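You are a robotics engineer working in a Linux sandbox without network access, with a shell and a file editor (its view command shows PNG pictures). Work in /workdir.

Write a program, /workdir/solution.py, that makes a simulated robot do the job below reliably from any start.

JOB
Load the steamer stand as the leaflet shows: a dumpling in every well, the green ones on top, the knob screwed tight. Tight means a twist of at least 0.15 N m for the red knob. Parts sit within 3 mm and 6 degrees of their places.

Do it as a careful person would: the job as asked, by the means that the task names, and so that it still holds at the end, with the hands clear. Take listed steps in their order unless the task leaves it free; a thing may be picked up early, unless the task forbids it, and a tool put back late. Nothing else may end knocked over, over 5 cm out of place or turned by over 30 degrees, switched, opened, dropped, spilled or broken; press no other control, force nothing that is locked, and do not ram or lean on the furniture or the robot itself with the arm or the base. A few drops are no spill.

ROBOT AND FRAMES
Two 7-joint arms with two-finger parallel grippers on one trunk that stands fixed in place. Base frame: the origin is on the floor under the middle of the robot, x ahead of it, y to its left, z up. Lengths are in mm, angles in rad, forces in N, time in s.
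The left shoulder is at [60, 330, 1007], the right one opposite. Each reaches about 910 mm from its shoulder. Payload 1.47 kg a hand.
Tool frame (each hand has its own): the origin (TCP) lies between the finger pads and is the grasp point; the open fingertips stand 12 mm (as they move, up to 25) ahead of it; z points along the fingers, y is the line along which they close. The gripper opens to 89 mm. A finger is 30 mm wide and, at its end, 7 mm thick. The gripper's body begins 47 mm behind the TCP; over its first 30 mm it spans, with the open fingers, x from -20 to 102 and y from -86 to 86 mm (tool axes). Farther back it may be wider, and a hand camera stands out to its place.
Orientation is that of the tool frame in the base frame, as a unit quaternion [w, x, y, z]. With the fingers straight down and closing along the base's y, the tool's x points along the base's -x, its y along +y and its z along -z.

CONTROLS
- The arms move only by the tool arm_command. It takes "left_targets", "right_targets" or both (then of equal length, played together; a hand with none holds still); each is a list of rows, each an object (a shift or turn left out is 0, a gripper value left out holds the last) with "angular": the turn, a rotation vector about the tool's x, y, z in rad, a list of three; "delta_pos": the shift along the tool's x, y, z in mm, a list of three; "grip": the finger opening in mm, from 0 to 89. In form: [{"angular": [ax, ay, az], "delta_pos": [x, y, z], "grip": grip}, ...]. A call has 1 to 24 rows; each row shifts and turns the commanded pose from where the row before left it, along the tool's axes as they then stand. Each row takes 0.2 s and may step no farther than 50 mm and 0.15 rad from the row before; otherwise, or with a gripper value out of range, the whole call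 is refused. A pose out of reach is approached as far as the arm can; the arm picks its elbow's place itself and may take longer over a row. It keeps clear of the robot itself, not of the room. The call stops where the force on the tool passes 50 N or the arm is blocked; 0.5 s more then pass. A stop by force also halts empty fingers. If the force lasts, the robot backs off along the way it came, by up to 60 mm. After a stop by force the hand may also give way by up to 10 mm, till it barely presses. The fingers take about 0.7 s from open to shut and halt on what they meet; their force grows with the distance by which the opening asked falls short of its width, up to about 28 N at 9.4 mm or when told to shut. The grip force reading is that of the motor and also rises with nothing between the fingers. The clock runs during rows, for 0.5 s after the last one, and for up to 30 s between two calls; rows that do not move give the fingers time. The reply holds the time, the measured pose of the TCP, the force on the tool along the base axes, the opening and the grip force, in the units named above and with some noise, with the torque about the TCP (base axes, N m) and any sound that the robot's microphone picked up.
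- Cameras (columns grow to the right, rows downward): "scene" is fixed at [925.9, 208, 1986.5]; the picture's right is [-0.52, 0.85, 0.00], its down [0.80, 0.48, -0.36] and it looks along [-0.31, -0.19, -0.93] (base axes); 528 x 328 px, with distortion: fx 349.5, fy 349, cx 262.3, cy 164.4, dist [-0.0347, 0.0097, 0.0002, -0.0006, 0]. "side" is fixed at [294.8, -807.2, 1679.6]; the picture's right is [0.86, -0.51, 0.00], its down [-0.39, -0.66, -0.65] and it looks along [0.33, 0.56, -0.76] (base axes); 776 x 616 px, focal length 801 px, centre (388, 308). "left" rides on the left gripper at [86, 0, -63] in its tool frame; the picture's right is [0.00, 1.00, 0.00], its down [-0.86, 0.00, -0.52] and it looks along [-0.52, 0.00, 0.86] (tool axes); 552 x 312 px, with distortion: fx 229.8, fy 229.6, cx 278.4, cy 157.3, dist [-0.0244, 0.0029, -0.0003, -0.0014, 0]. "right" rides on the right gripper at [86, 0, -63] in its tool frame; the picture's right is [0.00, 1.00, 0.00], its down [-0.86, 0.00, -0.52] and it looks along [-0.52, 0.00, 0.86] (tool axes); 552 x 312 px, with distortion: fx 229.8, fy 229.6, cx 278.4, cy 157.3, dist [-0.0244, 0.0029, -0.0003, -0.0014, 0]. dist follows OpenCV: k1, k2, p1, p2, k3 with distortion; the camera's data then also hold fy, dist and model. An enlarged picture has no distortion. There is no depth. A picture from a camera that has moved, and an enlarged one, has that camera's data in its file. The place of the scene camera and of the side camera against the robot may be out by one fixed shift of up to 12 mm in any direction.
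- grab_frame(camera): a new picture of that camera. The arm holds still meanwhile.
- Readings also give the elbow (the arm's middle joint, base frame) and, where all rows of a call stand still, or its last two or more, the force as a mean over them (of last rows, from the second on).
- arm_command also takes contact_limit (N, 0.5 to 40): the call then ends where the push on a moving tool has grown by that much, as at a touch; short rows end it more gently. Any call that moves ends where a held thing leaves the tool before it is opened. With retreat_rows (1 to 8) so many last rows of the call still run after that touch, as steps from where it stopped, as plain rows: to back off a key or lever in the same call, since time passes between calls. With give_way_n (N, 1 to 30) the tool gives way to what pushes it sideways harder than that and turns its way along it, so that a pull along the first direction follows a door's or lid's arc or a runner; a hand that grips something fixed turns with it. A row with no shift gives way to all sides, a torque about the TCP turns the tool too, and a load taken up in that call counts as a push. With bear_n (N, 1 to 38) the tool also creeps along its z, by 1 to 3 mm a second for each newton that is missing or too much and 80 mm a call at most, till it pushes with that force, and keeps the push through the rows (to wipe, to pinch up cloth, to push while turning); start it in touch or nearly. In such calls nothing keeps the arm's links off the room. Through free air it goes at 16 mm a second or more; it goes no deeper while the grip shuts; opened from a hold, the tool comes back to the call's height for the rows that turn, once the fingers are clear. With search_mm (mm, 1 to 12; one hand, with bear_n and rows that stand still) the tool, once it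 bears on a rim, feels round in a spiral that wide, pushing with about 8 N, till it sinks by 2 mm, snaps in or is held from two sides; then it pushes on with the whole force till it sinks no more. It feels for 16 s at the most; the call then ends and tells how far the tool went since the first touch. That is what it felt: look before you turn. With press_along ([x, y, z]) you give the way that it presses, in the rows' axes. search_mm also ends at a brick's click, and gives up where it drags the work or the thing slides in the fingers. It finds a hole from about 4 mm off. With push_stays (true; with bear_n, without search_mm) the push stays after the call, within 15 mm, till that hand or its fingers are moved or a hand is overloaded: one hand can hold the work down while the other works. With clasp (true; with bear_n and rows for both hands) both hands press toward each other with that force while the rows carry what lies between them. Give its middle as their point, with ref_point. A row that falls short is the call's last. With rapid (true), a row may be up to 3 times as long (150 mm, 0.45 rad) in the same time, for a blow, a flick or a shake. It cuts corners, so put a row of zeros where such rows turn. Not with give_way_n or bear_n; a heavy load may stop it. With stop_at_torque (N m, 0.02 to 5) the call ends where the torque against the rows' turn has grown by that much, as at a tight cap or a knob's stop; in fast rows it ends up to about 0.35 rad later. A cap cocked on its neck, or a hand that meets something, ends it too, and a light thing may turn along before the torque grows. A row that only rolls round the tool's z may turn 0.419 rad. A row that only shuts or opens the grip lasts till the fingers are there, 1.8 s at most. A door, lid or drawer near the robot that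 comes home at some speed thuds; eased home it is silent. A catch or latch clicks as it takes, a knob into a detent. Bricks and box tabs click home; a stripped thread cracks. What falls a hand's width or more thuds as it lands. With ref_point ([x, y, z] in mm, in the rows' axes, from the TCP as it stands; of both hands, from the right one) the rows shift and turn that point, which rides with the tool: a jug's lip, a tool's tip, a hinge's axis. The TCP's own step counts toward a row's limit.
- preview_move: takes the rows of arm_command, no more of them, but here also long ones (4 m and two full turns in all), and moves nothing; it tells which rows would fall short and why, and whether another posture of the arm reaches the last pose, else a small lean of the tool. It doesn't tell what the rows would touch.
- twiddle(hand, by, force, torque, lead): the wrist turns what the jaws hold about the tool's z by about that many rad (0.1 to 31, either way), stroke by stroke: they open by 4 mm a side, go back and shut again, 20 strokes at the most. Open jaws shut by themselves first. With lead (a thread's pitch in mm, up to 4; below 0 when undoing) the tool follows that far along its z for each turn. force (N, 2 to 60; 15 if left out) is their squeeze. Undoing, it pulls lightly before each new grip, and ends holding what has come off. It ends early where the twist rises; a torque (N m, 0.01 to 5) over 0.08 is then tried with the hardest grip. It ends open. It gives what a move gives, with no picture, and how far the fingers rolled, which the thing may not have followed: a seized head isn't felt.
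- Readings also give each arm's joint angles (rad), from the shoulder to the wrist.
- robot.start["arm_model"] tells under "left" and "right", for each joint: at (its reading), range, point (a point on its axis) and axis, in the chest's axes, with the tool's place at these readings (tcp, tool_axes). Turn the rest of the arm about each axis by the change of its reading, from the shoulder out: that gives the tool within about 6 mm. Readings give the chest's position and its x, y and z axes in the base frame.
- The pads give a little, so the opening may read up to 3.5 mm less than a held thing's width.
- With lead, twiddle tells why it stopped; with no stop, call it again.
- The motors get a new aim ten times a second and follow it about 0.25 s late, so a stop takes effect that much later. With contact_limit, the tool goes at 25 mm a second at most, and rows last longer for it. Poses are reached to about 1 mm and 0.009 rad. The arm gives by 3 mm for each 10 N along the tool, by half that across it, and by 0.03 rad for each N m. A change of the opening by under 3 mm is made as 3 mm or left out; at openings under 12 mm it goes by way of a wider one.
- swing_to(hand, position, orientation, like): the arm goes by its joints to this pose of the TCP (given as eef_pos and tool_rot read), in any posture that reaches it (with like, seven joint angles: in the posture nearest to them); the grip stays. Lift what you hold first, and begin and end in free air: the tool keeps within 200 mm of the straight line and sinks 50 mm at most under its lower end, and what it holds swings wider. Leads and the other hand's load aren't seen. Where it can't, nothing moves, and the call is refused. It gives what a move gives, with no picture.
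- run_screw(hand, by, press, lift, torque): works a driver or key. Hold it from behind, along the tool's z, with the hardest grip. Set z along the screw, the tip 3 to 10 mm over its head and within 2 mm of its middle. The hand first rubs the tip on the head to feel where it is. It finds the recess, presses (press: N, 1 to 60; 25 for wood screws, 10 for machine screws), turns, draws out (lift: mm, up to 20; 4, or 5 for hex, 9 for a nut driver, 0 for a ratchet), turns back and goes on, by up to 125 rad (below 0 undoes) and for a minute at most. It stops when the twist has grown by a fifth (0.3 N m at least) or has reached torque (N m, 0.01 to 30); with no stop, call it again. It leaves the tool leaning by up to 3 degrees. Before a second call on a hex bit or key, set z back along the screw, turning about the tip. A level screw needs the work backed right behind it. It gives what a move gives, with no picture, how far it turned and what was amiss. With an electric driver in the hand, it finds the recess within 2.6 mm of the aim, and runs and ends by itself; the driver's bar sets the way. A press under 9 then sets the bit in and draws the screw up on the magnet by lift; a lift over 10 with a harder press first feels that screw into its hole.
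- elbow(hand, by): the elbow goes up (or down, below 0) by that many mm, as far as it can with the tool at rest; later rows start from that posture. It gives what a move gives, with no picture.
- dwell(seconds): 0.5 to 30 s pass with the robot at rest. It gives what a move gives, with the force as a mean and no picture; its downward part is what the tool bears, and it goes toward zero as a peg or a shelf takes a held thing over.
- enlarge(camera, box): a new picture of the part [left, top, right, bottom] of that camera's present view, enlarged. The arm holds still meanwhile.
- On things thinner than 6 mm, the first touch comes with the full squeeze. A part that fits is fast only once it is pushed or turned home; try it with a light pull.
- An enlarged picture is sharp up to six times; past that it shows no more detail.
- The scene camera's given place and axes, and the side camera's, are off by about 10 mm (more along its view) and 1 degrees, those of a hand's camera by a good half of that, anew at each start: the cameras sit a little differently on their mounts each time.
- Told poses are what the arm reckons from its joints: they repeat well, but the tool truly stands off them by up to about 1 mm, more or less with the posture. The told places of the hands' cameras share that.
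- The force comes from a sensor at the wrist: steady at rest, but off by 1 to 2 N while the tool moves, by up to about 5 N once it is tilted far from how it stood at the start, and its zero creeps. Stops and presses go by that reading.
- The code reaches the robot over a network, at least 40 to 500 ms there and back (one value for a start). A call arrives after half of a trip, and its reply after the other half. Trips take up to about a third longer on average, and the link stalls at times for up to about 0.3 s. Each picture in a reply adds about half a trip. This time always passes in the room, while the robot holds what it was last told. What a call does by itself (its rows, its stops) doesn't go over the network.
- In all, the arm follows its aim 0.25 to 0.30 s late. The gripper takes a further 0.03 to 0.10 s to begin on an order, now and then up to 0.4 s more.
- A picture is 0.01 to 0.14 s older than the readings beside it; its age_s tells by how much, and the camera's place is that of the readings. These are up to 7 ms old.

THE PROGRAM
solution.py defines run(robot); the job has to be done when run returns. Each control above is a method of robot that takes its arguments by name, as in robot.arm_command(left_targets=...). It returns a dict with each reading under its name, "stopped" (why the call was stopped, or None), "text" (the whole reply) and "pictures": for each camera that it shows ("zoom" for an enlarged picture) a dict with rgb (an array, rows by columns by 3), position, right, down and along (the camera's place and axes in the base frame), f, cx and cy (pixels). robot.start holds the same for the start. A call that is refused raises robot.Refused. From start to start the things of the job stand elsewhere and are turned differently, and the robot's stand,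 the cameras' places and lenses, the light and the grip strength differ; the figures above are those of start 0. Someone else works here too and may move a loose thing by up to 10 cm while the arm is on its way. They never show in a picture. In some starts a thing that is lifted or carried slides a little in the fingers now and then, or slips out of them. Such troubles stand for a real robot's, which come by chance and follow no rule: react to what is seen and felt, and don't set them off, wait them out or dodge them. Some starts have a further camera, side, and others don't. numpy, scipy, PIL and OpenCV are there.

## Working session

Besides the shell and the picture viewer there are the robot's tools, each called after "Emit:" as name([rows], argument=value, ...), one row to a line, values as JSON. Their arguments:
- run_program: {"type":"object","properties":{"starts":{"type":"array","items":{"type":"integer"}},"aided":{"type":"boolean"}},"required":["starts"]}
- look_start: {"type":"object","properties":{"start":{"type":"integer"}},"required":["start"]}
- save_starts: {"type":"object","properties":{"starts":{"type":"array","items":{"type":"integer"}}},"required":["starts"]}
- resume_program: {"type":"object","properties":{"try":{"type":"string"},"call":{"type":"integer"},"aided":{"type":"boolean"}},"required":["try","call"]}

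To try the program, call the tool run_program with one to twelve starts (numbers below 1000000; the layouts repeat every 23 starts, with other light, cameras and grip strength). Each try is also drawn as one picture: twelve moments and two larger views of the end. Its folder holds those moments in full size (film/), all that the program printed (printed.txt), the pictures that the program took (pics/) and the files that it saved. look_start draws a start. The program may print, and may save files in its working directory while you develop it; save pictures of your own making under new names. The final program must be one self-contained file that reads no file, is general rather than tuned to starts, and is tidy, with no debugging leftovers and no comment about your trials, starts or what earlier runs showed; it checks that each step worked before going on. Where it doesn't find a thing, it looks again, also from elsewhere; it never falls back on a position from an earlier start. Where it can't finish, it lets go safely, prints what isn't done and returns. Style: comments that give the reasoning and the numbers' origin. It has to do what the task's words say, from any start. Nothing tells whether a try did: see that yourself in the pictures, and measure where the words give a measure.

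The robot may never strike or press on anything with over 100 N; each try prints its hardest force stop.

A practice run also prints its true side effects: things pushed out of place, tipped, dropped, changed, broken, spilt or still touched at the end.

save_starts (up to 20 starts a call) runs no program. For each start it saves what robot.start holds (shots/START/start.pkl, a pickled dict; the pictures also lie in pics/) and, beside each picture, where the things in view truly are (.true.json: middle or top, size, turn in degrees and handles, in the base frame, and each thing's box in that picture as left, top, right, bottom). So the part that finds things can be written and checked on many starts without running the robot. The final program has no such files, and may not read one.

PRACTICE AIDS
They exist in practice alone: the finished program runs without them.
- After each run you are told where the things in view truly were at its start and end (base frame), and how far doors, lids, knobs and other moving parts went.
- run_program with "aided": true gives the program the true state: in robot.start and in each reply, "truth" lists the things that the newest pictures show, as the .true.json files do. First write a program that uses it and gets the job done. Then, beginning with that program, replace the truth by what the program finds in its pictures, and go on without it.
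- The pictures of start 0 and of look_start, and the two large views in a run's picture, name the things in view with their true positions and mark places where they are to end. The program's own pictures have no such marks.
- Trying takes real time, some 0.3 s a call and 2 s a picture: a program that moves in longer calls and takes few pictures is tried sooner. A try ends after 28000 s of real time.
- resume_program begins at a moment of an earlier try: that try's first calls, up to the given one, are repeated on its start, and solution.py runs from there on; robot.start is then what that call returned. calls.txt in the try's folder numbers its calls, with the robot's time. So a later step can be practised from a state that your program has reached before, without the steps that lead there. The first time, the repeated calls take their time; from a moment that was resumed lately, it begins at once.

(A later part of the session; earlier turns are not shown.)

```bash
cd /workdir && sed -n 360,700p src/g_job.py
```

```text
        p, arm.way_out = p + shift, arm.p + shift
        if self.room(thing).clearance(arm, p[None], R[None], hand_boxes(grip.opening))[0] < -2:
            raise Trouble(f"no room for the fingers at the {kind.name}")
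        arm.follow([arm.way_out, p - 30 * plan.way], [R, R], step=25, rest=1)
        arm.settle()
        if not arm.creep(p):
            if np.linalg.norm(arm.at - p) > 2:
                thing.sure = kind is PLATE
                raise Trouble(f"the fingers met something on the way to the {kind.name}")
            arm.line(arm.at - plan.way, rest=1)
        arm.grip(grip.closed)
        dbg('  grip', arm.gap, arm.squeeze, 'err', arm.at - p)  #DBG
        arm.held = thing.seen_from(arm.at, arm.at_R)
        if kind is not PLATE:      # the pads centre it, and square it up
            axis = unit(arm.held.axis * [1, 0, 1])
            flip = kind in SPACERS and (plan.R @ axis) @ plan.goal.axis < 0
            arm.held = replace(arm.held, centre=arm.held.centre * [1, 0, 1], frame=swing(-axis if flip else axis))
        if not arm.grips():
            arm.held = None
            raise Lost(f"the fingers missed the {kind.name}")
        self.loose.remove(thing)
        self.withdraw(arm, step=12)

    def withdraw(self, arm, step=25):
        if arm.way_out is not None:
            arm.line(arm.way_out, step=step, rest=2)
            arm.way_out = None

    @staticmethod
    def view_held(arm):
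        held = arm.see_held()
        # Against flour a dumpling may not stand out; where it lands is checked in any case.
        if held is None and not (arm.held.kind in DUMPLINGS and arm.grips()):
            raise Trouble(f"the {arm.held.kind.name} is not in the fingers as it should be")
        arm.held = held or arm.held

    @staticmethod
    def aim(arm, goal, R):
        """The tool pose near orientation R that puts the held part at the goal."""
        held = arm.held
        pivot = np.cross(R @ held.axis, goal.axis)
        if held.kind not in DUMPLINGS or np.linalg.norm(pivot) > 0.2:       # a dumpling settles by itself
            R = Rotation.from_rotvec(pivot).as_matrix() @ R
        if held.kind is PLATE:     # its goal's frame is that of the grasp, between two wells
            R = turn(UP, wrap(bearing(goal.frame[:, 0]) + 45 - bearing(R @ held.frame[:, 0]), 90)) @ R
        return goal.centre - R @ held.centre, R

    def lower(self, arm, goal, R):
        """From above the goal, set the held part down, let go and draw back."""
        p, R = self.aim(arm, goal, R)
        arm.way_out = np.r_[p[:2], arm.p[2]]
        if self.room().clearance(arm, p[None], R[None], hand_boxes(GRIPS[goal.kind].opening))[0] < -1:
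            raise Trouble(f"no room for the fingers to set the {goal.kind.name} down")
        arm.follow([arm.way_out, p + 16 * UP], [R, R], step=20, rest=1)
        arm.settle()
        if not arm.creep(p + 0.7 * UP, step=2) and arm.at[2] > p[2] + 7:
            raise Trouble(f"something is in the way of the {goal.kind.name}")
        dbg('  lowered', arm.at - p, arm.force)  #DBG
        self.let_go(arm)

    def let_go(self, arm):
        arm.grip(GRIPS[arm.held.kind].opening)
        arm.held = None
        self.withdraw(arm)

    def set_aside(self, plan):
        arm, goal = plan.arm, plan.goal
        self.travel(arm, self.aim(arm, goal, plan.R)[0] + 50 * UP, plan.R)
        self.view_held(arm)
        self.lower(arm, goal, plan.R)
        # It settles as it likes, so it is looked at again.  A plate's goal has the frame of the grasp.
        self.loose.append(Thing(goal.kind, goal.centre, goal.frame @ turn(UP, 45), match=1.0,
                                sure=goal.kind is PLATE, moves=plan.thing.moves + 1))

    def fill_well(self, plan):
        arm, goal = plan.arm, plan.goal
        self.travel(arm, self.aim(arm, goal, plan.R)[0] + BACK * UP, plan.R)
        self.view_held(arm)
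        view = self.snap(arm, self.tier.centre, PLATE.radius)
        plate = fit_vents([view], self.tier, (4, 4, 0.3, 0.3, 3), 8)
        if plate.match < 4:        # the rod may hide the last free well
            plate = fit_outline([view], self.tier, (4, 4, 0.3, 0.3), (6, 4, 2), 1.2)
        well = min(plate.place(WELLS), key=lambda well: apart(well, goal.centre))
        dbg('  well', well, (well - goal.centre)[:2], plate.match); LOG.append(('fit', 'well', [view.n], pack(plate)))  #DBG
        if plate.match < 0.35:
            raise Lost("the well is not where it was")
        self.lower(arm, replace(goal, centre=np.r_[well[:2], goal.centre[2]]), plan.R)
        goal = standing(goal.kind, well, well[2])
        view = self.snap(arm, goal.centre, 32)
        fit = fit_part(view, goal, 4)
        dbg('  placed', fit.centre - goal.centre, round(fit.match, 2), off(fit)); LOG.append(('fit', 'placed', [view.n], pack(fit)))  #DBG
        if fit.match < 0.5 or apart(fit.centre, goal.centre) > 2.8:
            self.loose.append(replace(goal, match=1.0))
            raise Trouble(f"the {goal.kind.name} may not sit in the middle of its well")
        self.load.append(replace(fit, frame=np.eye(3)))

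    def view_rod(self, arm, R):
        """Find the rod's tip with the hand in its working orientation, so that the arm's errors cancel."""
        tip = np.r_[self.stand.centre[:2], ROD_TOP]
        rim = self.tier or self.stand
        # 18 degrees off the tool's axis, the camera sees past the fingers and what they hold.
        p = tip - R @ [37, 0, 88]
        back = unit(R[:, 0] * [1, 1, 0])      # a hand that leans far has to draw back to see the foot too
        while arm.camera.sight(rim.centre, p, R)[1][1] < 15:
            p = p + 10 * back
        self.travel(arm, arm.tucked(p, R), R)
        view = self.snap(arm, rim.centre, rim.kind.radius + 15)
        fit = fit_outline([view], rim, (10, 10, 0.3, 0.3), (12, 8, 4, 2), 1.2)
        dbg('  rim', fit.centre - rim.centre, round(fit.match, 2), off(fit)); LOG.append(('fit', 'rim', [view.n], pack(fit)))  #DBG
        if fit.match < 0.25:
            raise Lost("the stand is not where it was")
        guess = standing(ROD, fit.centre, ROD_TOP - ROD.height)
        if np.linalg.norm(arm.p - (p := arm.tucked(np.r_[fit.centre[:2], ROD_TOP] - R @ [37, 0, 88], R))) > 8:
            self.travel(arm, p, R)
        view = arm.camera.shoot_at(guess.centre + 8 * UP, 22)
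        fit = fit_outline([view], guess, (2, 2, 0.2, 0.2), (3.5, 2.5, 1.5, 1), 0.4)
        dbg('  rod', fit.centre - guess.centre, round(fit.match, 2), fit.centre); LOG.append(('fit', 'rod', [view.n], pack(fit)))  #DBG
        self.shift_stand((fit if fit.match > 0.4 else guess).centre)

    def thread(self, plan):
        """Put the held part over the rod's tip and lead it down."""
        arm, kind = plan.arm, plan.goal.kind
        self.view_rod(arm, plan.R)
        self.view_held(arm)
        goal = replace(plan.goal, centre=np.r_[self.stand.centre[:2], plan.goal.centre[2]])
        p, R = self.aim(arm, goal, plan.R)
        touch = p + UP * (ROD_TOP - goal.bottom())          # the tool's place where the part meets the tip
        self.travel(arm, touch + 15 * UP, R)
        arm.way_out = arm.p
        if kind is KNOB:
            return self.screw(arm, touch)
        try:
            miss = self.enter(arm, touch)
            arm.way_out = arm.way_out + miss
            if arm.creep(p + miss + 8 * UP, step=5, limit=6):
                arm.creep(p + miss + UP, step=2)
        except Slipped:
            dbg('  slipped at the rod')  #DBG
            pass      # it may well have slid down the rod by itself
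        dbg('  down', arm.at - p, arm.force)  #DBG
        arm.grip(GRIPS[kind].opening)
        arm.held = None
        self.load.append(self.seat(kind))
        arm.line(arm.p + UP * min(BACK, arm.way_out[2] - arm.p[2]), step=20, rest=2)
        self.check_seat(arm)

    def enter(self, arm, touch):
        """Feel for the rod's tip, in widening rings if need be.  Returns how far aside it was."""
        for miss in [np.zeros(3), *ring(1.8, 4), *ring(3.2, 6, 30)]:
            arm.line(touch + miss + 5 * UP, step=10, rest=1)
            arm.settle()
            entered = arm.creep(touch + miss - 11 * UP, step=1.3)
            if entered and arm.held.kind is PLATE:      # a plate gives way in the fingers rather than be felt
                held = arm.held
                self.view_held(arm)
                entered, arm.held = held.centre[2] - arm.held.centre[2] < 4, held
            dbg('  enter', miss[:2], entered, arm.at - touch, arm.force)  #DBG
            if entered:
                return miss
            arm.line(touch + miss + 5 * UP, step=10)
        raise Trouble(f"the {arm.held.kind.name} does not go over the rod")

    def check_seat(self, arm):
        """See that the last part is down on the one before: as the hand leaves it, else from round about."""
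        seat = self.load[-1]
        views = [arm.camera.shoot_at(seat.centre, seat.kind.radius + 18)]
        self.withdraw(arm)
        for again in False, True:
            views = list(islice(self.look_round(seat, (45, 25, 60)), 2)) if again else views
            if seat.kind is PLATE:
                fit = fit_vents(views, seat, (2, 2, 5, 3, 10))
            else:
                fit = fit_outline(views, seat, (0.7, 0.7, 5, 0.3))
            found = fit.match >= (8 if seat.kind is PLATE else 0.5)
            dbg('  seated', fit.centre - seat.centre, round(fit.match, 2), 'tilt', round(tilt_of(fit.axis), 1), 'yaw', round(bearing(fit.frame[:, 0]), 1), off(fit)); LOG.append(('fit', 'seated', [v.n for v in views], pack(fit)))  #DBG
            if found and abs(fit.centre[2] - seat.centre[2]) < 4:      # 3 mm allowed, and 1 for the measurement
                if seat.kind is PLATE:
                    self.load[-1] = standing(PLATE, fit.centre, seat.bottom(), bearing(fit.frame[:, 0]))
                return
        self.load.pop()
        if found:
            raise Failure(f"the {seat.kind.name} is on the rod, but not down in its place")
        raise Lost(f"the {seat.kind.name} is not on the rod")

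    def screw(self, arm, touch):
        """Set the knob on the thread, and turn it till the wrist feels the twist that is asked for."""
        arm.line(touch + 4 * UP, step=10, rest=1)
        arm.settle()
        arm.creep(touch - 8 * UP, step=1)
        dbg('  knob on', arm.at - touch, arm.force)  #DBG
        home = touch - UP * (ROD_TOP - self.seat(KNOB).bottom())
        arm.held = None
        for _ in range(6):
            reply = arm.read(self.robot.twiddle(hand=arm.name, by=25, force=15, torque=TWIST, lead=1.25))
            dbg('  twiddle', reply["stopped"], arm.at - touch, arm.gap, [l for l in reply["text"].split('\n') if not l.startswith(('left_', 'right_', 'chest'))])  #DBG
            arm.p, arm.R = arm.at, arm.at_R
            if tight := "rose to the torque asked for" in str(reply["stopped"]):
                break
            arm.line(home + 3 * UP, step=5, rest=1)        # the open hand keeps up with the sinking knob
            arm.settle()
        self.load.append(self.seat(KNOB))
        self.check_seat(arm)
        if not tight:
            raise Failure("the knob is screwed down, but the wrist has not felt it come tight")

    def attempt(self, kind):
        """One move towards the leaflet's next step: it may only bring the part to a better place."""
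        arm = next((arm for arm in self.arms if arm.held), None)
        if arm:
            self.make_way(arm)
            plan = (redirect(self.plan, self.room(), self.final_goals(kind)) if self.plan.final else None) or redirect(
                self.plan, self.room(), self.spare_goals(self.plan.thing, True))
            if plan is None:
                raise Trouble(f"there is no place for the {arm.held.kind.name}")
        elif self.adopt(kind):
            return
        else:
            t0 = time.time()  #DBG
            # With the first plate on, the stand is still low and there is room on the board.
            plan = len(self.load) == 2 and self.forestall() or self.choose(kind)
            dbg(len(self.load) + 1, plan.thing.kind.name, plan.arm.name, plan.thing.centre.round(), 'tilt', round(tilt_of(plan.thing.axis)), 'pitch', plan.hold.pitch, np.round(plan.hold.spot, 1), ('final', round(plan.goal.centre[2], 1), round(tilt_of(plan.goal.axis))) if plan.final else ('aside', plan.goal.centre.round(), round(tilt_of(plan.goal.axis))), 'mark', round(plan.mark, 1), 'clock', plan.arm.clock, 'plan', round(time.time() - t0, 1))  #DBG
            self.pick(plan)
        if not plan.final:
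            self.set_aside(plan)
        elif kind in DUMPLINGS:
            self.fill_well(plan)
        else:
            self.thread(plan)

    def recover(self):
        """Draw the hands back from whatever went wrong, and look again if things may have moved."""
        for arm in self.arms:
            if arm.held is None and arm.way_out is not None:
                arm.grip(max(arm.opening, GRIPS[self.plan.thing.kind].opening))
            self.withdraw(arm)
            if arm.held and not arm.grips():
                arm.held, self.stale = None, True
        if self.stand is None:
            self.get_bearings()
        if self.stale and any(arm.held for arm in self.arms):
            self.seek_stand()
        elif self.stale:
            self.survey()
        self.stale = False

    def seek_stand(self):
        """While one hand is full, the other looks where the stand has got to."""
        arm = next(arm for arm in self.arms if arm.held is None)
        self.make_way(arm)
        self.climb(arm)
        arm.grip(89)
        views = []
        for x, y in (60, 90), (60, -90), (-60, -90), (-60, 90):
            self.overhead(arm, max(self.table.middle[0] + x - 58, 440), self.stand.centre[1] + y)
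            views.append(arm.camera.shoot(CLEAR))
        self.find_stand(views, [thing for thing in self.loose if thing.kind is PLATE])
        self.park(arm)

    def work(self):
        if restore(self): self.stale = False  #DBG
        attempts = [0] * len(LEAFLET)
        while len(self.load) < len(LEAFLET):
            step = len(self.load)
            attempts[step] += 1
            if attempts[step] > 12:
                raise Failure(f"the {LEAFLET[step].name} could not be put on")
            try:
                self.recover()
                dump(self)  #DBG
                self.attempt(LEAFLET[step])
            except (Trouble, self.robot.Refused) as trouble:
                print(f"Step {step + 1}: {trouble}.")
                dbg(f"!!! Step {step + 1}: {trouble}.")  #DBG
                self.stale |= isinstance(trouble, Lost)

    def put_down(self, arm):
        """Get rid of a part that is still in hand: on a free place, or else where it was taken from."""
        self.withdraw(arm)
        if arm.held:
            plan = redirect(self.plan, self.room(), self.spare_goals(self.plan.thing, True))
            goal, R = (plan.goal, plan.R) if plan else (self.plan.thing, self.plan.pick[1])
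            self.travel(arm, self.aim(arm, goal, R)[0] + 50 * UP, R)
            self.lower(arm, goal, R)

    def wind_up(self):
        """Leave with empty hands, well away from the work."""
        for arm in sorted(self.arms, key=lambda arm: arm.parked) if self.stand else []:
            for step in self.put_down, self.park:
                try:
                    step(arm)
                except (Trouble, self.robot.Refused) as trouble:
                    print(f"While clearing the {arm.name} hand away: {trouble}.")


def pack(t): return t and dict(t.__dict__, kind=t.kind.name)  #DBG
def unpack(d): return d and Thing(**dict(d, kind={k.name: k for k in (*SMALL, PLATE, FOOT, ROD)}[d['kind']]))  #DBG
def dump(j): LOG.append(('state', dict(table=j.table.__dict__, loose=[pack(t) for t in j.loose], load=[pack(t) for t in j.load], stand=pack(j.stand), clock=max(a.clock for a in j.arms), arms=[({k: v for k, v in a.__dict__.items() if k not in ('robot', 'camera', 'held')}, {k: v for k, v in a.camera.__dict__.items() if k not in ('arm', 'lens')}, {k: v for k, v in a.camera.lens.items() if k != 'rgb'}, pack(a.held)) for a in j.arms])))  #DBG
def restore(j, d=None):  #DBG
    d = d or globals().get('RESUME')  #DBG
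    if not d: return False  #DBG
    j.table.__dict__.update(d['table']); j.loose, j.load, j.stand = [unpack(t) for t in d['loose']], [unpack(t) for t in d['load']], unpack(d['stand'])  #DBG
    for a, (A, C, lens, held) in zip(j.arms, d['arms']): a.__dict__.update(A); a.camera.__dict__.update(C); a.camera.lens = lens; a.held = unpack(held)  #DBG
    return True  #DBG
def true(t):  #DBG
    T = next((e[1] for e in LOG[:-5:-1] if e[0] == 'truth'), None)  #DBG
    if not T: return None  #DBG
    b = min(T, key=lambda b: np.linalg.norm((t.centre - b['centre'])[:2]) + .3 * abs(t.centre[2] - b['centre'][2]) + 50 * (b['name'].split()[-1] != t.kind.name.split()[-1]))  #DBG
    return b if np.linalg.norm((t.centre - b['centre'])[:2]) < 25 else None  #DBG
def off(t):  #DBG
    b = true(t)  #DBG
    return f"<{t.centre - b['centre']} {b['tilt']} {b['yaw']}>" if b else ''  #DBG
def run(robot):
    if robot.start['clock'] > 0:  #DBG
        globals()['RESUME'] = pickle.load(open('/workdir/tmp/state.pkl', 'rb')); robot.start = pickle.load(open('/workdir/shots/0/start.pkl', 'rb'))  #DBG
    job = Job(robot)
    try:
        job.work()
        print("The stand is loaded and its knob is tight.")
    except Failure as failure:
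        print(f"Not finished: {failure}.")
        print(f"Still to go on: {', '.join(kind.name for kind in LEAFLET[len(job.load):]) or 'nothing'}.")
    finally:
        job.wind_up()
def run(robot, inner=run):  #DBG
    t0 = time.time()  #DBG
    try: inner(robot)  #DBG
    except Exception: traceback.print_exc(file=__import__('sys').stdout)  #DBG
    pickle.dump(LOG, open('log.pkl', 'wb')); print('real', round(time.time() - t0))  #DBG
```

```bash
cd /workdir && cat src/c_camera.py src/e_scene.py
```

```text
# ----------------------------------------------------------------------------------------------
# Hand cameras
# ----------------------------------------------------------------------------------------------
CAMERA_LEAN = 31.14    # degrees by which a hand camera looks towards its fingers
CAMERA_AXES = turn((0, -1, 0), CAMERA_LEAN) @ turn(UP, 90)      # right, down and along in the tool frame
PAD_GIVE = 1.5         # the fingers stand about this much farther apart than the gap reads
TONE_WEIGHTS = np.float32([2, 2, 1])       # hue tells more of an edge than brightness does


class View:
    """An enlarged (hence undistorted) picture and the true pose of the camera that took it."""

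    def __init__(self, picture, camera, gap):
        self.picture, self.camera = picture, camera
        self.rgb = cv2.GaussianBlur(picture["rgb"].astype(np.float32), (0, 0), 0.7)
        self.f = picture["f"]
        self.centre = np.array([picture["cx"], picture["cy"]]) - 0.5        # in array indices
        self.size = np.array(self.rgb.shape[1::-1])
        told = np.column_stack([picture["right"], picture["down"], picture["along"]])
        tool_R = Rotation.from_matrix(told @ CAMERA_AXES.T).as_matrix()
        tool_p = np.array(picture["position"]) - tool_R @ camera.told_place
        self.C, self.A = tool_p + tool_R @ camera.place, tool_R @ camera.axes
        self.covered = np.zeros(self.rgb.shape[:2], np.float32)
        for box in finger_boxes(gap + PAD_GIVE) + [-2, 2, -0.5, 0.5, 0, 0.5]:
            self.cover(tool_p + corners(box) @ tool_R.T)

    def project(self, points):
        d = (points - self.C) @ self.A
        return self.centre + self.f * d[..., :2] / np.maximum(d[..., 2:], 1.0)

    def rays(self, uv):
        d = (np.asarray(uv, float) - self.centre) / self.f
        return np.concatenate([d, np.ones_like(d[..., :1])], -1) @ self.A.T

    def at_height(self, uv, z):
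        d = self.rays(uv)
        return self.C + d * (z - self.C[2]) / np.minimum(d[..., 2:], -1e-3)

    def scale(self, point):
        """Pixels per mm at this point."""
        return self.f / np.maximum((point - self.C) @ self.A[:, 2], 1.0)

    def holds(self, uv, border=0.0):
        return ((uv >= border) & (uv <= self.size - 1 - border)).all(-1)

    def shows(self, uv, border=3.0):
        """Which of these pixels lie in the picture and are not known to be covered."""
        return self.holds(uv, border) & (sample(self.covered, uv) < 0.5)

    def cover(self, points):
        """Leave out what lies behind a convex body."""
        if len(points):
            cv2.fillConvexPoly(self.covered, cv2.convexHull(np.clip(self.project(points), -3e4, 3e4).astype(np.int32)), 1)

    @cached_property
    def raw_tone(self):
        red, green, blue = np.moveaxis(np.log(self.rgb + 4), -1, 0)
        return np.dstack([red - green, blue - green, green])

    @cached_property
    def tone(self):
        """Log of red/green, of blue/green and of green, each less the board's: free of cast and exposure."""
        return self.raw_tone - self.camera.tint.astype(np.float32)

    @cached_property
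    def contrast(self):
        """Change of tone across two pixels."""
        steps = [cv2.Sobel(self.raw_tone, -1, *d, scale=0.25) * TONE_WEIGHTS for d in ((1, 0), (0, 1))]
        return np.sqrt((np.square(steps)).sum((0, 3)))


def sample(image, uv):
    """Bilinear values of an image at pixel places of any shape."""
    flat = uv.reshape(-1, 2).astype(np.float32)
    padded = np.pad(flat, ((0, 256 - len(flat) % 256), (0, 0))).reshape(-1, 256, 2)       # remap wants a picture
    values = cv2.remap(image, padded, None, cv2.INTER_LINEAR, borderMode=cv2.BORDER_REPLICATE)
    return values.reshape(-1, *image.shape[2:])[:len(flat)].reshape(uv.shape[:-1] + image.shape[2:])


def peak_place(values, places, width):
    """Sub-sample place of the highest peak in each row, from the peak's upper half."""
    top = values.argmax(-1)[..., None]
    weight = np.clip(values - 0.5 * values.max(-1, keepdims=True), 0, None)
    weight = weight * (abs(np.arange(values.shape[-1]) - top) <= width) + 1e-9
    return (weight * places).sum(-1) / weight.sum(-1)


class Camera:
    """A hand camera.  It sits some 6 mm and 0.6 degrees off its told pose, far too much for threading
    a part onto the rod, so its true pose is worked out from the outlines of the fingers."""

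    WIDTH, HEIGHT = 552, 312

    def __init__(self, arm):
        self.arm = arm
        self.lens = arm.robot.start["pictures"][arm.name]
        self.told_place = np.array([86.2, 0.0, -63.3])
        self.place, self.axes = self.told_place, CAMERA_AXES
        self.tint = np.array([0.3, -0.3, 4.4])      # the board's tone, until it has been measured

    def shoot(self, box):
        box = np.clip(np.round(box), 0, [self.WIDTH, self.HEIGHT] * 2).astype(int).tolist()
        reply = self.arm.robot.enlarge(camera=self.arm.name, box=box)
        picture = reply["pictures"]["zoom"]
        if reply.get("truth"): LOG.append(('truth', reply["truth"]))  #DBG
        view = View(picture, self, self.arm.gap)
        view.n = sum(1 for e in LOG if e[0] == 'pic'); LOG.append(('pic', dict(hand=self.arm.name, gap=self.arm.gap, told=self.told_place, place=self.place, axes=self.axes, tint=self.tint, clock=self.arm.clock, joints=self.arm.joints, at=self.arm.at, aim=self.arm.p, by=traceback.extract_stack(limit=4)[0].name + '/' + traceback.extract_stack(limit=3)[0].name + '/' + traceback.extract_stack(limit=2)[0].name)))  #DBG
        return view

    def sight(self, point, p, R):
        """With the tool in this pose: a point in the camera's axes, and its pixel in the whole view."""
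        d = (R.T @ (point - p) - self.place) @ self.axes
        return d, np.array([self.lens["cx"], self.lens["cy"]]) + self.lens["f"] * d[:2] / d[2]

    def shoot_at(self, point, radius):
        """A picture of all within `radius` of a point."""
        d, middle = self.sight(point, self.arm.at, self.arm.at_R)
        half = np.clip(self.lens["f"] * radius * np.linalg.norm(d) / d[2] ** 2, 24, 155)
        middle = np.clip(middle, half, np.array([self.WIDTH, self.HEIGHT]) - half)
        return self.shoot(np.r_[middle - half, middle + half])

    def pose_for(self, point, distance, yaw, slant):
        """Tool pose that looks at a point from this far, `slant` degrees off the vertical."""
        R = attitude(yaw, np.asarray(slant) - CAMERA_LEAN)
        return point - distance * apply(R, self.axes[:, 2]) - apply(R, self.place), R

    @staticmethod
    def finger_edges(shut, side):
        """Points on one finger's outline (tool frame), the edges' directions and their outward sides."""
        edges = [((15, 2.6, 0), (15, 5.2, 0), (0, 0, 1), 5),                           # tip
                 ((17.4, 5.95, -4), (17.4, 5.95, -12 if shut else -9), (0, 1, 0), 8)]  # blade
        if shut:
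            edges += [((9.1, 12.85, -15), (9.1, 12.85, -36), (0, 1, 0), 20)]           # backing
        else:
            edges += [((10, 0, 0), (-10, 0, 0), (0, -1, 0), 12),                       # pad's end
                      ((-14.5, 0, -5), (-14.5, 0, -28), (0, -1, 0), 20)]               # pad's far side
        origin = np.array([0, 0, 23.15] if shut else [0, 44.43, 10.97])
        rows = [(origin + point, np.subtract(b, a), out) for a, b, out, n in edges for point in np.linspace(a, b, n)]
        return np.swapaxes(np.array(rows) * [1, side, 1], 0, 1)

    def calibrate(self):
        """Fit the camera's pose to the open and the shut fingers.  False if they don't stand out here."""
        arm = self.arm
        arm.grip(0)
        shut = self.shoot([200, 170, 356, 270])
        self.told_place = arm.at_R.T @ (shut.picture["position"] - arm.at)
        arm.grip(89)
        views = [(shut, True, -1), (shut, True, 1),
                 (self.shoot([60, 180, 230, 312]), False, -1), (self.shoot([326, 180, 496, 312]), False, 1)]
        return self.fit_fingers(views)

    def fit_fingers(self, views):
        def pixels(view, points, x):
            d = (points - x[..., None, :3]) @ Rotation.from_rotvec(x.reshape(-1, 6)[0, 3:]).as_matrix() @ CAMERA_AXES
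            return view.centre + view.f * d[..., :2] / d[..., 2:]

        def outline(view, edges, x):
            points, along, out = edges
            uv = pixels(view, points, x)
            normal = unit((pixels(view, points + 0.01 * along, x) - uv)[:, ::-1] * [1, -1])
            return uv, normal * np.sign(((pixels(view, points + 0.1 * out, x) - uv) * normal).sum(1))[:, None]

        views = [(view, view.rgb.mean(2), self.finger_edges(shut, side)) for view, shut, side in views]
        # First the shift alone, on a grid: the fingers are darker than whatever lies behind them.
        x = np.r_[self.told_place, 0, 0, 0]
        grid = x + np.pad(np.mgrid[-18:19:1.2, -18:19:1.2, -18:19:1.2].reshape(3, -1).T, ((0, 0), (0, 3)))
        score = 0
        for view, grey, edges in views:
            normal, uv, dim = outline(view, edges, x)[1][::2], pixels(view, edges[0][::2], grid), np.log(grey + 15)
            score = score + np.clip(sample(dim, uv + 6 * normal) - sample(dim, uv - 6 * normal), 0, 0.5).sum(1)
        x = grid[score.argmax()]
        # Then all six degrees of freedom, on edges sought ever closer to the model's.
        for reach in (12, 12, 8, 5, 4):
            found = []
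            for view, grey, edges in views:
                uv, normal = outline(view, edges, x)
                t = np.arange(-reach, reach + 0.1, 0.25)
                profile = sample(grey, uv[:, None] + t[:, None] * normal[:, None])
                rise = profile[:, 4:] - profile[:, :-4]
                offset = peak_place(rise / (profile[:, :-4] + 30) if reach > 5 else rise, t[2:-2], 9)
                good = (rise.max(1) > 4) & view.holds(uv, 8)
                found.append((view, edges[0][good], (uv + offset[:, None] * normal)[good], normal[good]))
            if min(len(points) for _, points, _, _ in found) < 12:
                return False
            fit = least_squares(lambda x: np.concatenate([((pixels(v, P, x) - uv) * n).sum(1) for v, P, uv, n in found]),
                                x, loss="soft_l1", f_scale=0.3, x_scale=[1, 1, 1, 0.01, 0.01, 0.01])
            x = fit.x
        self.place, self.axes = x[:3], Rotation.from_rotvec(x[3:]).as_matrix() @ CAMERA_AXES
        dbg('calib', self.arm.name, x[:3] - self.told_place, np.degrees(x[3:]), (abs(fit.fun) < 0.8).sum(), len(fit.fun), self.told_place)  #DBG
        return (abs(fit.fun) < 0.8).sum() >= 100        # of 156 points


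# ----------------------------------------------------------------------------------------------
# What lies where
# ----------------------------------------------------------------------------------------------
SMALL = (WHEAT, GREEN, SHORT, LONG, KNOB)


def colour_mask(view, colour):
    return colour(*np.moveaxis(view.tone, -1, 0))


def thick_spots(mask, least, apart):
    """Pixel places (column, row) and radii of the largest circles that fit a mask, `apart` from each other."""
    depth = cv2.distanceTransform(np.pad(mask, 1).astype(np.uint8), cv2.DIST_L2, 5)[1:-1, 1:-1]
    spots = []
    while depth.max() >= least:
        _, radius, _, place = cv2.minMaxLoc(depth)
        spots.append((np.array(place, float), radius))
        cv2.circle(depth, place, round(max(apart, 1.4 * radius)), 0, -1)
    return spots


def blobs(view, kind, scale, nearer):
    """Pixels at which a part of this kind may be, at this scale or up to so many times nearer."""
    mask = colour_mask(view, kind.colour) & (view.covered < 0.5)
    if kind is WHEAT:
        mask &= view.contrast < 0.10 + 0.15 / scale
    mask = cv2.morphologyEx(mask.astype(np.uint8), cv2.MORPH_OPEN, disc(scale))
    # Highlights and bores leave holes.
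    mask = ndimage.binary_fill_holes(cv2.morphologyEx(mask, cv2.MORPH_CLOSE, disc((0 if kind is WHEAT else 3) * scale)))
    if kind in (WHEAT, GREEN):
        return [uv for uv, radius in thick_spots(mask, 9 * scale, 26 * scale) if radius < 24 * scale * nearer]
    count, _, stats, centres = cv2.connectedComponentsWithStats(mask.astype(np.uint8))
    return [centres[i] for i in range(1, count) if 130 < stats[i, 4] / scale ** 2 < 1600 * nearer ** 2]


def best_pose(views, kind, point, floors, enough):
    """The pose that explains the pictures best, of a part near `point` that rests at one of these heights."""
    def each(thing, slack):      # views from different postures disagree by a millimetre, so each may shift it
        fits = [fit_outline([view], thing, slack, (2, 1.2)) for view in views]
        return replace(thing, match=np.mean([fit.match for fit in fits]))

    def resting(frame, floor):
        guess = Thing(kind, point * [1, 1, 0], frame)
        return replace(guess, centre=guess.centre + UP * (floor - guess.bottom()))

    upright = max((each(fit_outline(views, resting(np.eye(3), floor), (10, 10, 0.1, 0.1), (9, 6, 4, 2)), (1, 1, 0.3, 0.1))
                   for floor in floors), key=lambda fit: fit.match)
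    upright.frame = np.eye(3)
    if upright.match > enough:
        return upright
    starts = ([(90, yaw) for yaw in range(0, 180, 45)] if kind in (SHORT, LONG) else
              [(90, yaw) for yaw in range(0, 360, 45)] + [(180, 0)] if kind is KNOB else
              [(tilt, yaw) for tilt in (30, 71, 159) for yaw in range(0, 360, 90)])
    fits = [fit_outline(views, resting(turn(heading(yaw), tilt), min(floors)), (10, 10, 3, 30), (9, 6, 4, 2, 1.2))
            for tilt, yaw in starts]
    fits = [each(fit_outline(views, fit, (10, 10, 3, 30), (2, 1.2)), (1, 1, 1, 0.1))
            for fit in sorted(fits, key=lambda fit: -fit.match)[:4]]
    best = max(fits, key=lambda fit: fit.match)
    if len(views) > 1: dbg('     poses', round(upright.match, 2), [(round(float(f.match), 2), round(tilt_of(f.axis)), round(bearing(f.axis)), round(float(f.bottom()), 1)) for f in fits])  #DBG
    return best if best.match > upright.match + 0.05 and tilt_of(best.axis) > 10 else upright


def dumpling_pose(views, guess):
    """A dumpling's pose from its silhouettes, and by how much that matches better than any quite other one."""
    rises = np.linspace(1, -1, 3000)       # axes 4 degrees apart on a golden spiral, the first upright
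    axes = heading(137.508 * np.arange(len(rises))) * np.sqrt(1 - rises ** 2)[:, None] + np.outer(rises, UP)
    sightings = []
    for view in views:
        sight = unit(guess.centre - view.C)
        near = fit_outline([view], guess, (10, 10, 0.5, 0.1), (12, 8, 4), axes=swing(sight))
        near.centre = weigh_axes(view, near.centre, guess.axis[None])[1][0]
        matches, centres = weigh_axes(view, near.centre, axes)
        if matches.max() > 0.6 and coloured_share([view], near) > 0.25:
            sightings.append((matches, centres, np.eye(3) - np.outer(sight, sight)))
    if not sightings:
        return replace(guess, match=0.0), 0.0
    matches = np.mean([matches for matches, _, _ in sightings], 0)
    # Other things being equal, it lies on one of the three sides that bear it on level ground.
    marks = matches + 0.05 * np.exp(-np.square((tilt_of(axes)[:, None] - [0, 71, 159]) / 8)).max(1)
    best = 0 if marks[0] > marks.max() - 0.03 or tilt_of(axes[marks.argmax()]) < 12 else marks.argmax()
    centre = np.linalg.solve(sum(across for _, _, across in sightings) + 0.02 * np.eye(3),
                             sum(across @ centres[best] for _, centres, across in sightings) + 0.02 * guess.centre)
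    fit = replace(guess, centre=centre, frame=swing(axes[best]), match=matches[best])
    return fit, (marks[best] - marks[axes @ axes[best] < 0.8].max()) * (len(sightings) > 1)


class Table:
    """The board's outline and the furniture round it, worked out from views from above."""

    HALF = np.array([124.0, 500.0])      # half the board's size
    CELL = 2.5
    GRID = np.stack(np.meshgrid(np.arange(300, 1000, CELL), np.arange(-850, 850, CELL), indexing="ij"), -1)

    def chart(self, views, colour, z):
        """For each cell of the plane at this height, the share of the views that show this colour there."""
        points = np.dstack([self.GRID, np.full(self.GRID.shape[:2], z)])
        votes, seen = np.zeros((2, *points.shape[:2]))
        for view in views:
            uv = view.project(points)
            shown = view.shows(uv)
            seen += shown
            votes += shown * sample(colour_mask(view, colour).astype(np.float32), uv)
        return votes / np.maximum(seen, 1)

    def discs(self, views, kind, floor):
        """Steel discs of this kind's size that rest at this height, each with the views that show it."""
        steel = (self.chart(views, is_steel, floor + kind.height) > 0.4).astype(np.uint8)
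        steel = ndimage.binary_fill_holes(cv2.morphologyEx(steel, cv2.MORPH_CLOSE, disc(2)))
        found = []
        for (column, row), _ in thick_spots(steel, 40 / self.CELL, 100 / self.CELL):
            guess = standing(kind, self.GRID[int(row), int(column)], floor)
            near = [view for view in views if view.holds(view.project(guess.centre), -30)]
            found.append((fit_outline(near, guess, (30, 30, 0.3, 2), (20, 14, 8, 4, 2), 1.5), near))
        return sorted(found, key=lambda pair: -pair[0].match)

    def find_plates(self, views):
        """The plates that lie on the table: discs with vents."""
        plates = [max((fit_vents(near, replace(rim, frame=rim.frame @ turn(UP, yaw)), (10, 10, 4, 6, 20))
                       for yaw in range(0, 90, 15)), key=lambda fit: fit.match)
                  for rim, near in self.discs(views, PLATE, BOARD_Z)]
        return [replace(plate, sure=True) for plate in plates if plate.match >= 14 and plate.centre[2] < BOARD_Z + 25]

    def find_board(self, views):
        """The board is wood with cloth beyond its far edge and its ends.  (The floor before it looks like wood.)"""
        evidence = (self.chart(views, is_wood, BOARD_Z) - self.chart(views, is_cloth, BOARD_Z)).astype(np.float32)
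        offsets = np.moveaxis(np.mgrid[-80:81, -220:221], 0, -1) * self.CELL
        best = -np.inf
        for angle in np.arange(-5, 5.1, 0.5):
            axes = turn(UP, angle)[:2, :2]
            across, along = np.moveaxis(offsets @ axes, -1, 0)
            inside = np.minimum(self.HALF[0] - across, self.HALF[1] - abs(along))
            template = (np.clip(inside / 2, -1, 1) * (abs(inside) < 25) + 0.1 * (inside > 25)) * (across > -self.HALF[0])
            _, score, _, (column, row) = cv2.minMaxLoc(cv2.filter2D(evidence, -1, template, borderType=cv2.BORDER_CONSTANT))
            if score > best:
                best, self.middle, self.axes = score, self.GRID[row, column], axes

    def inset(self, points):
        """How far points lie inside the board's outline; below 0 if outside."""
        return np.minimum(*np.moveaxis(self.HALF - abs((points[..., :2] - self.middle) @ self.axes), -1, 0))

    def before(self, points):
        """How far points lie before the board's near edge, where the table ends too."""
        return -self.HALF[0] - (points[..., :2] - self.middle) @ self.axes[:, 0]

    def floor(self, points, margin=0.0):
        return np.where(self.inset(points) > -margin, BOARD_Z, CLOTH_Z)

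    def is_open(self, view, point):
        """Whether a point lies on the board or amid bare cloth, not on furniture or beyond the table."""
        around = view.project(point * [1, 1, 0] + UP * CLOTH_Z + ring(30, 24))
        around = around[view.shows(around)]
        return self.inset(point) > -5 or self.before(point) < 10 and is_cloth(*sample(view.tone, around).T).sum() > 0.3 * len(around)

    def floors(self, point):
        """What a part at this place may rest on: near the board's edge, either."""
        return sorted({float(self.floor(point, -20)), float(self.floor(point, 20))})

    def find_parts(self, views, tier=None):
        """The small parts on the board, on the cloth and on the stand's top plate, the surest first."""
        sightings = []
        for view in views:
            scale = float(view.scale(view.at_height(view.centre, BOARD_Z + 10)))
            for kind in SMALL:
                for uv in blobs(view, kind, scale, 1.6 if tier else 1.0):
                    floors = self.floors(view.at_height(uv, BOARD_Z + 12))
                    if tier:
                        off = [np.linalg.norm((view.at_height(uv, z) - tier.centre)[:2])
                               for z in np.linspace(tier.centre[2] + 10, BOARD_Z + 50, 4)]
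                        if off[0] < PLATE.radius - 8:
                            floors = [tier.place(WELLS[0])[2]]
                        elif min(off) < PLATE.radius - 8:      # a glimpse of a lower tier
                            continue
                    point = view.at_height(uv, floors[-1] + kind.height * (0.5 if kind in (WHEAT, GREEN) else 0.7))
                    if view.holds(uv, 11 * scale) and (floors[0] > BOARD_Z or self.is_open(view, point)):
                        thing = best_pose([view], kind, point, floors, 0.72)
                        share = coloured_share([view], thing)
                        LOG.append(('cand', kind.name, thing.centre, thing.axis, thing.match, share, view.n))  #DBG
                        if thing.match > 0.55 and share > 0.45:
                            sightings.append(thing)
        found = []
        for thing in sorted(sightings, key=lambda thing: -thing.match):
            if all(np.linalg.norm((thing.centre - other.centre)[:2]) > 18 for other in found):
                same = [s for s in sightings if s.kind is thing.kind and np.linalg.norm(s.centre - thing.centre) < 16]
                chances = sum(view.holds(view.project(thing.centre), 20 * view.scale(thing.centre)) for view in views)
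                found.append(replace(thing, match=thing.match - 0.12 * max(chances - len(same), 0)))
        return sorted(found, key=lambda thing: -thing.match)

    def ceiling(self, points):
        """Views from above say little of heights, so these are bounded by what was measured of the furniture:
        the cup and the rolling board are low, the bowls behind them 115 mm high, the leaflet leans back by 30 degrees."""
        across, along = np.moveaxis((points[..., :2] - self.middle) @ self.axes, -1, 0)
        beyond = across - self.HALF[0] - 36
        return CLOTH_Z + np.maximum(np.where((beyond > 0) & (along > -330), 126, 48), 1.75 * beyond)

    def find_furniture(self, views, things):
        """Points on all beside the board that no line of sight to bare cloth, or to a part, has cleared."""
        masks = []
        for view in views:
            scale = float(view.scale(view.at_height(view.centre, BOARD_Z)))
            pixels = np.dstack(np.meshgrid(*map(np.arange, view.size)))
            other = (~colour_mask(view, is_cloth) & (self.inset(view.at_height(pixels, BOARD_Z)) < -5)).astype(np.uint8)
            for thing in things:
                cv2.fillConvexPoly(other, cv2.convexHull(view.project(thing.place(thing.kind.shell * 1.1)).astype(np.int32)), 0)
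            other = cv2.morphologyEx(other, cv2.MORPH_OPEN, disc(5 * scale))       # shadows leave slivers only
            count, labels, stats, _ = cv2.connectedComponentsWithStats(other)
            white = np.bincount(labels.ravel(), (colour_mask(view, is_steel) | colour_mask(view, is_wheat)).ravel())
            flour = (stats[:, 4] < 2500 * scale ** 2) & (white > 0.6 * stats[:, 4])
            other[flour[labels]] = 0
            masks.append(cv2.morphologyEx(other, cv2.MORPH_CLOSE, disc(4 * scale)))
        points = []
        for step, low, high in (4, 0, 48), (10, 40, 250):       # finely where the fingers go
            cells = np.moveaxis(np.mgrid[350:1050:step, -800:800:step, low + step / 2:high:step], 0, -1) + UP * CLOTH_Z
            solid = (self.inset(cells) < -6) & (self.before(cells) < 0) & (cells[..., 2] < self.ceiling(cells))
            for view, mask in zip(views, masks):
                uv = view.project(cells[solid])
                solid[solid.copy()] = ~view.shows(uv) | (sample(mask, uv) > 0)
            points.append(cells[solid & ~ndimage.binary_erosion(solid, border_value=1)])
        edge = np.concatenate([np.linspace(a, b, 200) for a, b in zip([(-1, -1), (-1, 1), (1, 1), (1, -1)],
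                                                                     [(-1, 1), (1, 1), (1, -1), (-1, -1)])])
        self.furniture = np.concatenate(points)
        self.rim = np.c_[self.middle + (edge * self.HALF) @ self.axes.T, np.full(len(edge), BOARD_Z - 3)]


def measure_tint(camera, views):
    """The board is by far the commonest brown in view; its tone tells a camera's cast and exposure."""
    tones = np.concatenate([view.raw_tone[::4, ::4].reshape(-1, 3) for view in views])
    brown = tones[(tones[:, 0] > 0.17) & (tones[:, 0] < 0.55) & (tones[:, 1] < -0.1)]
    camera.tint = np.median(brown, 0)
    for view in views:
        view.__dict__.pop("tone", None)
```

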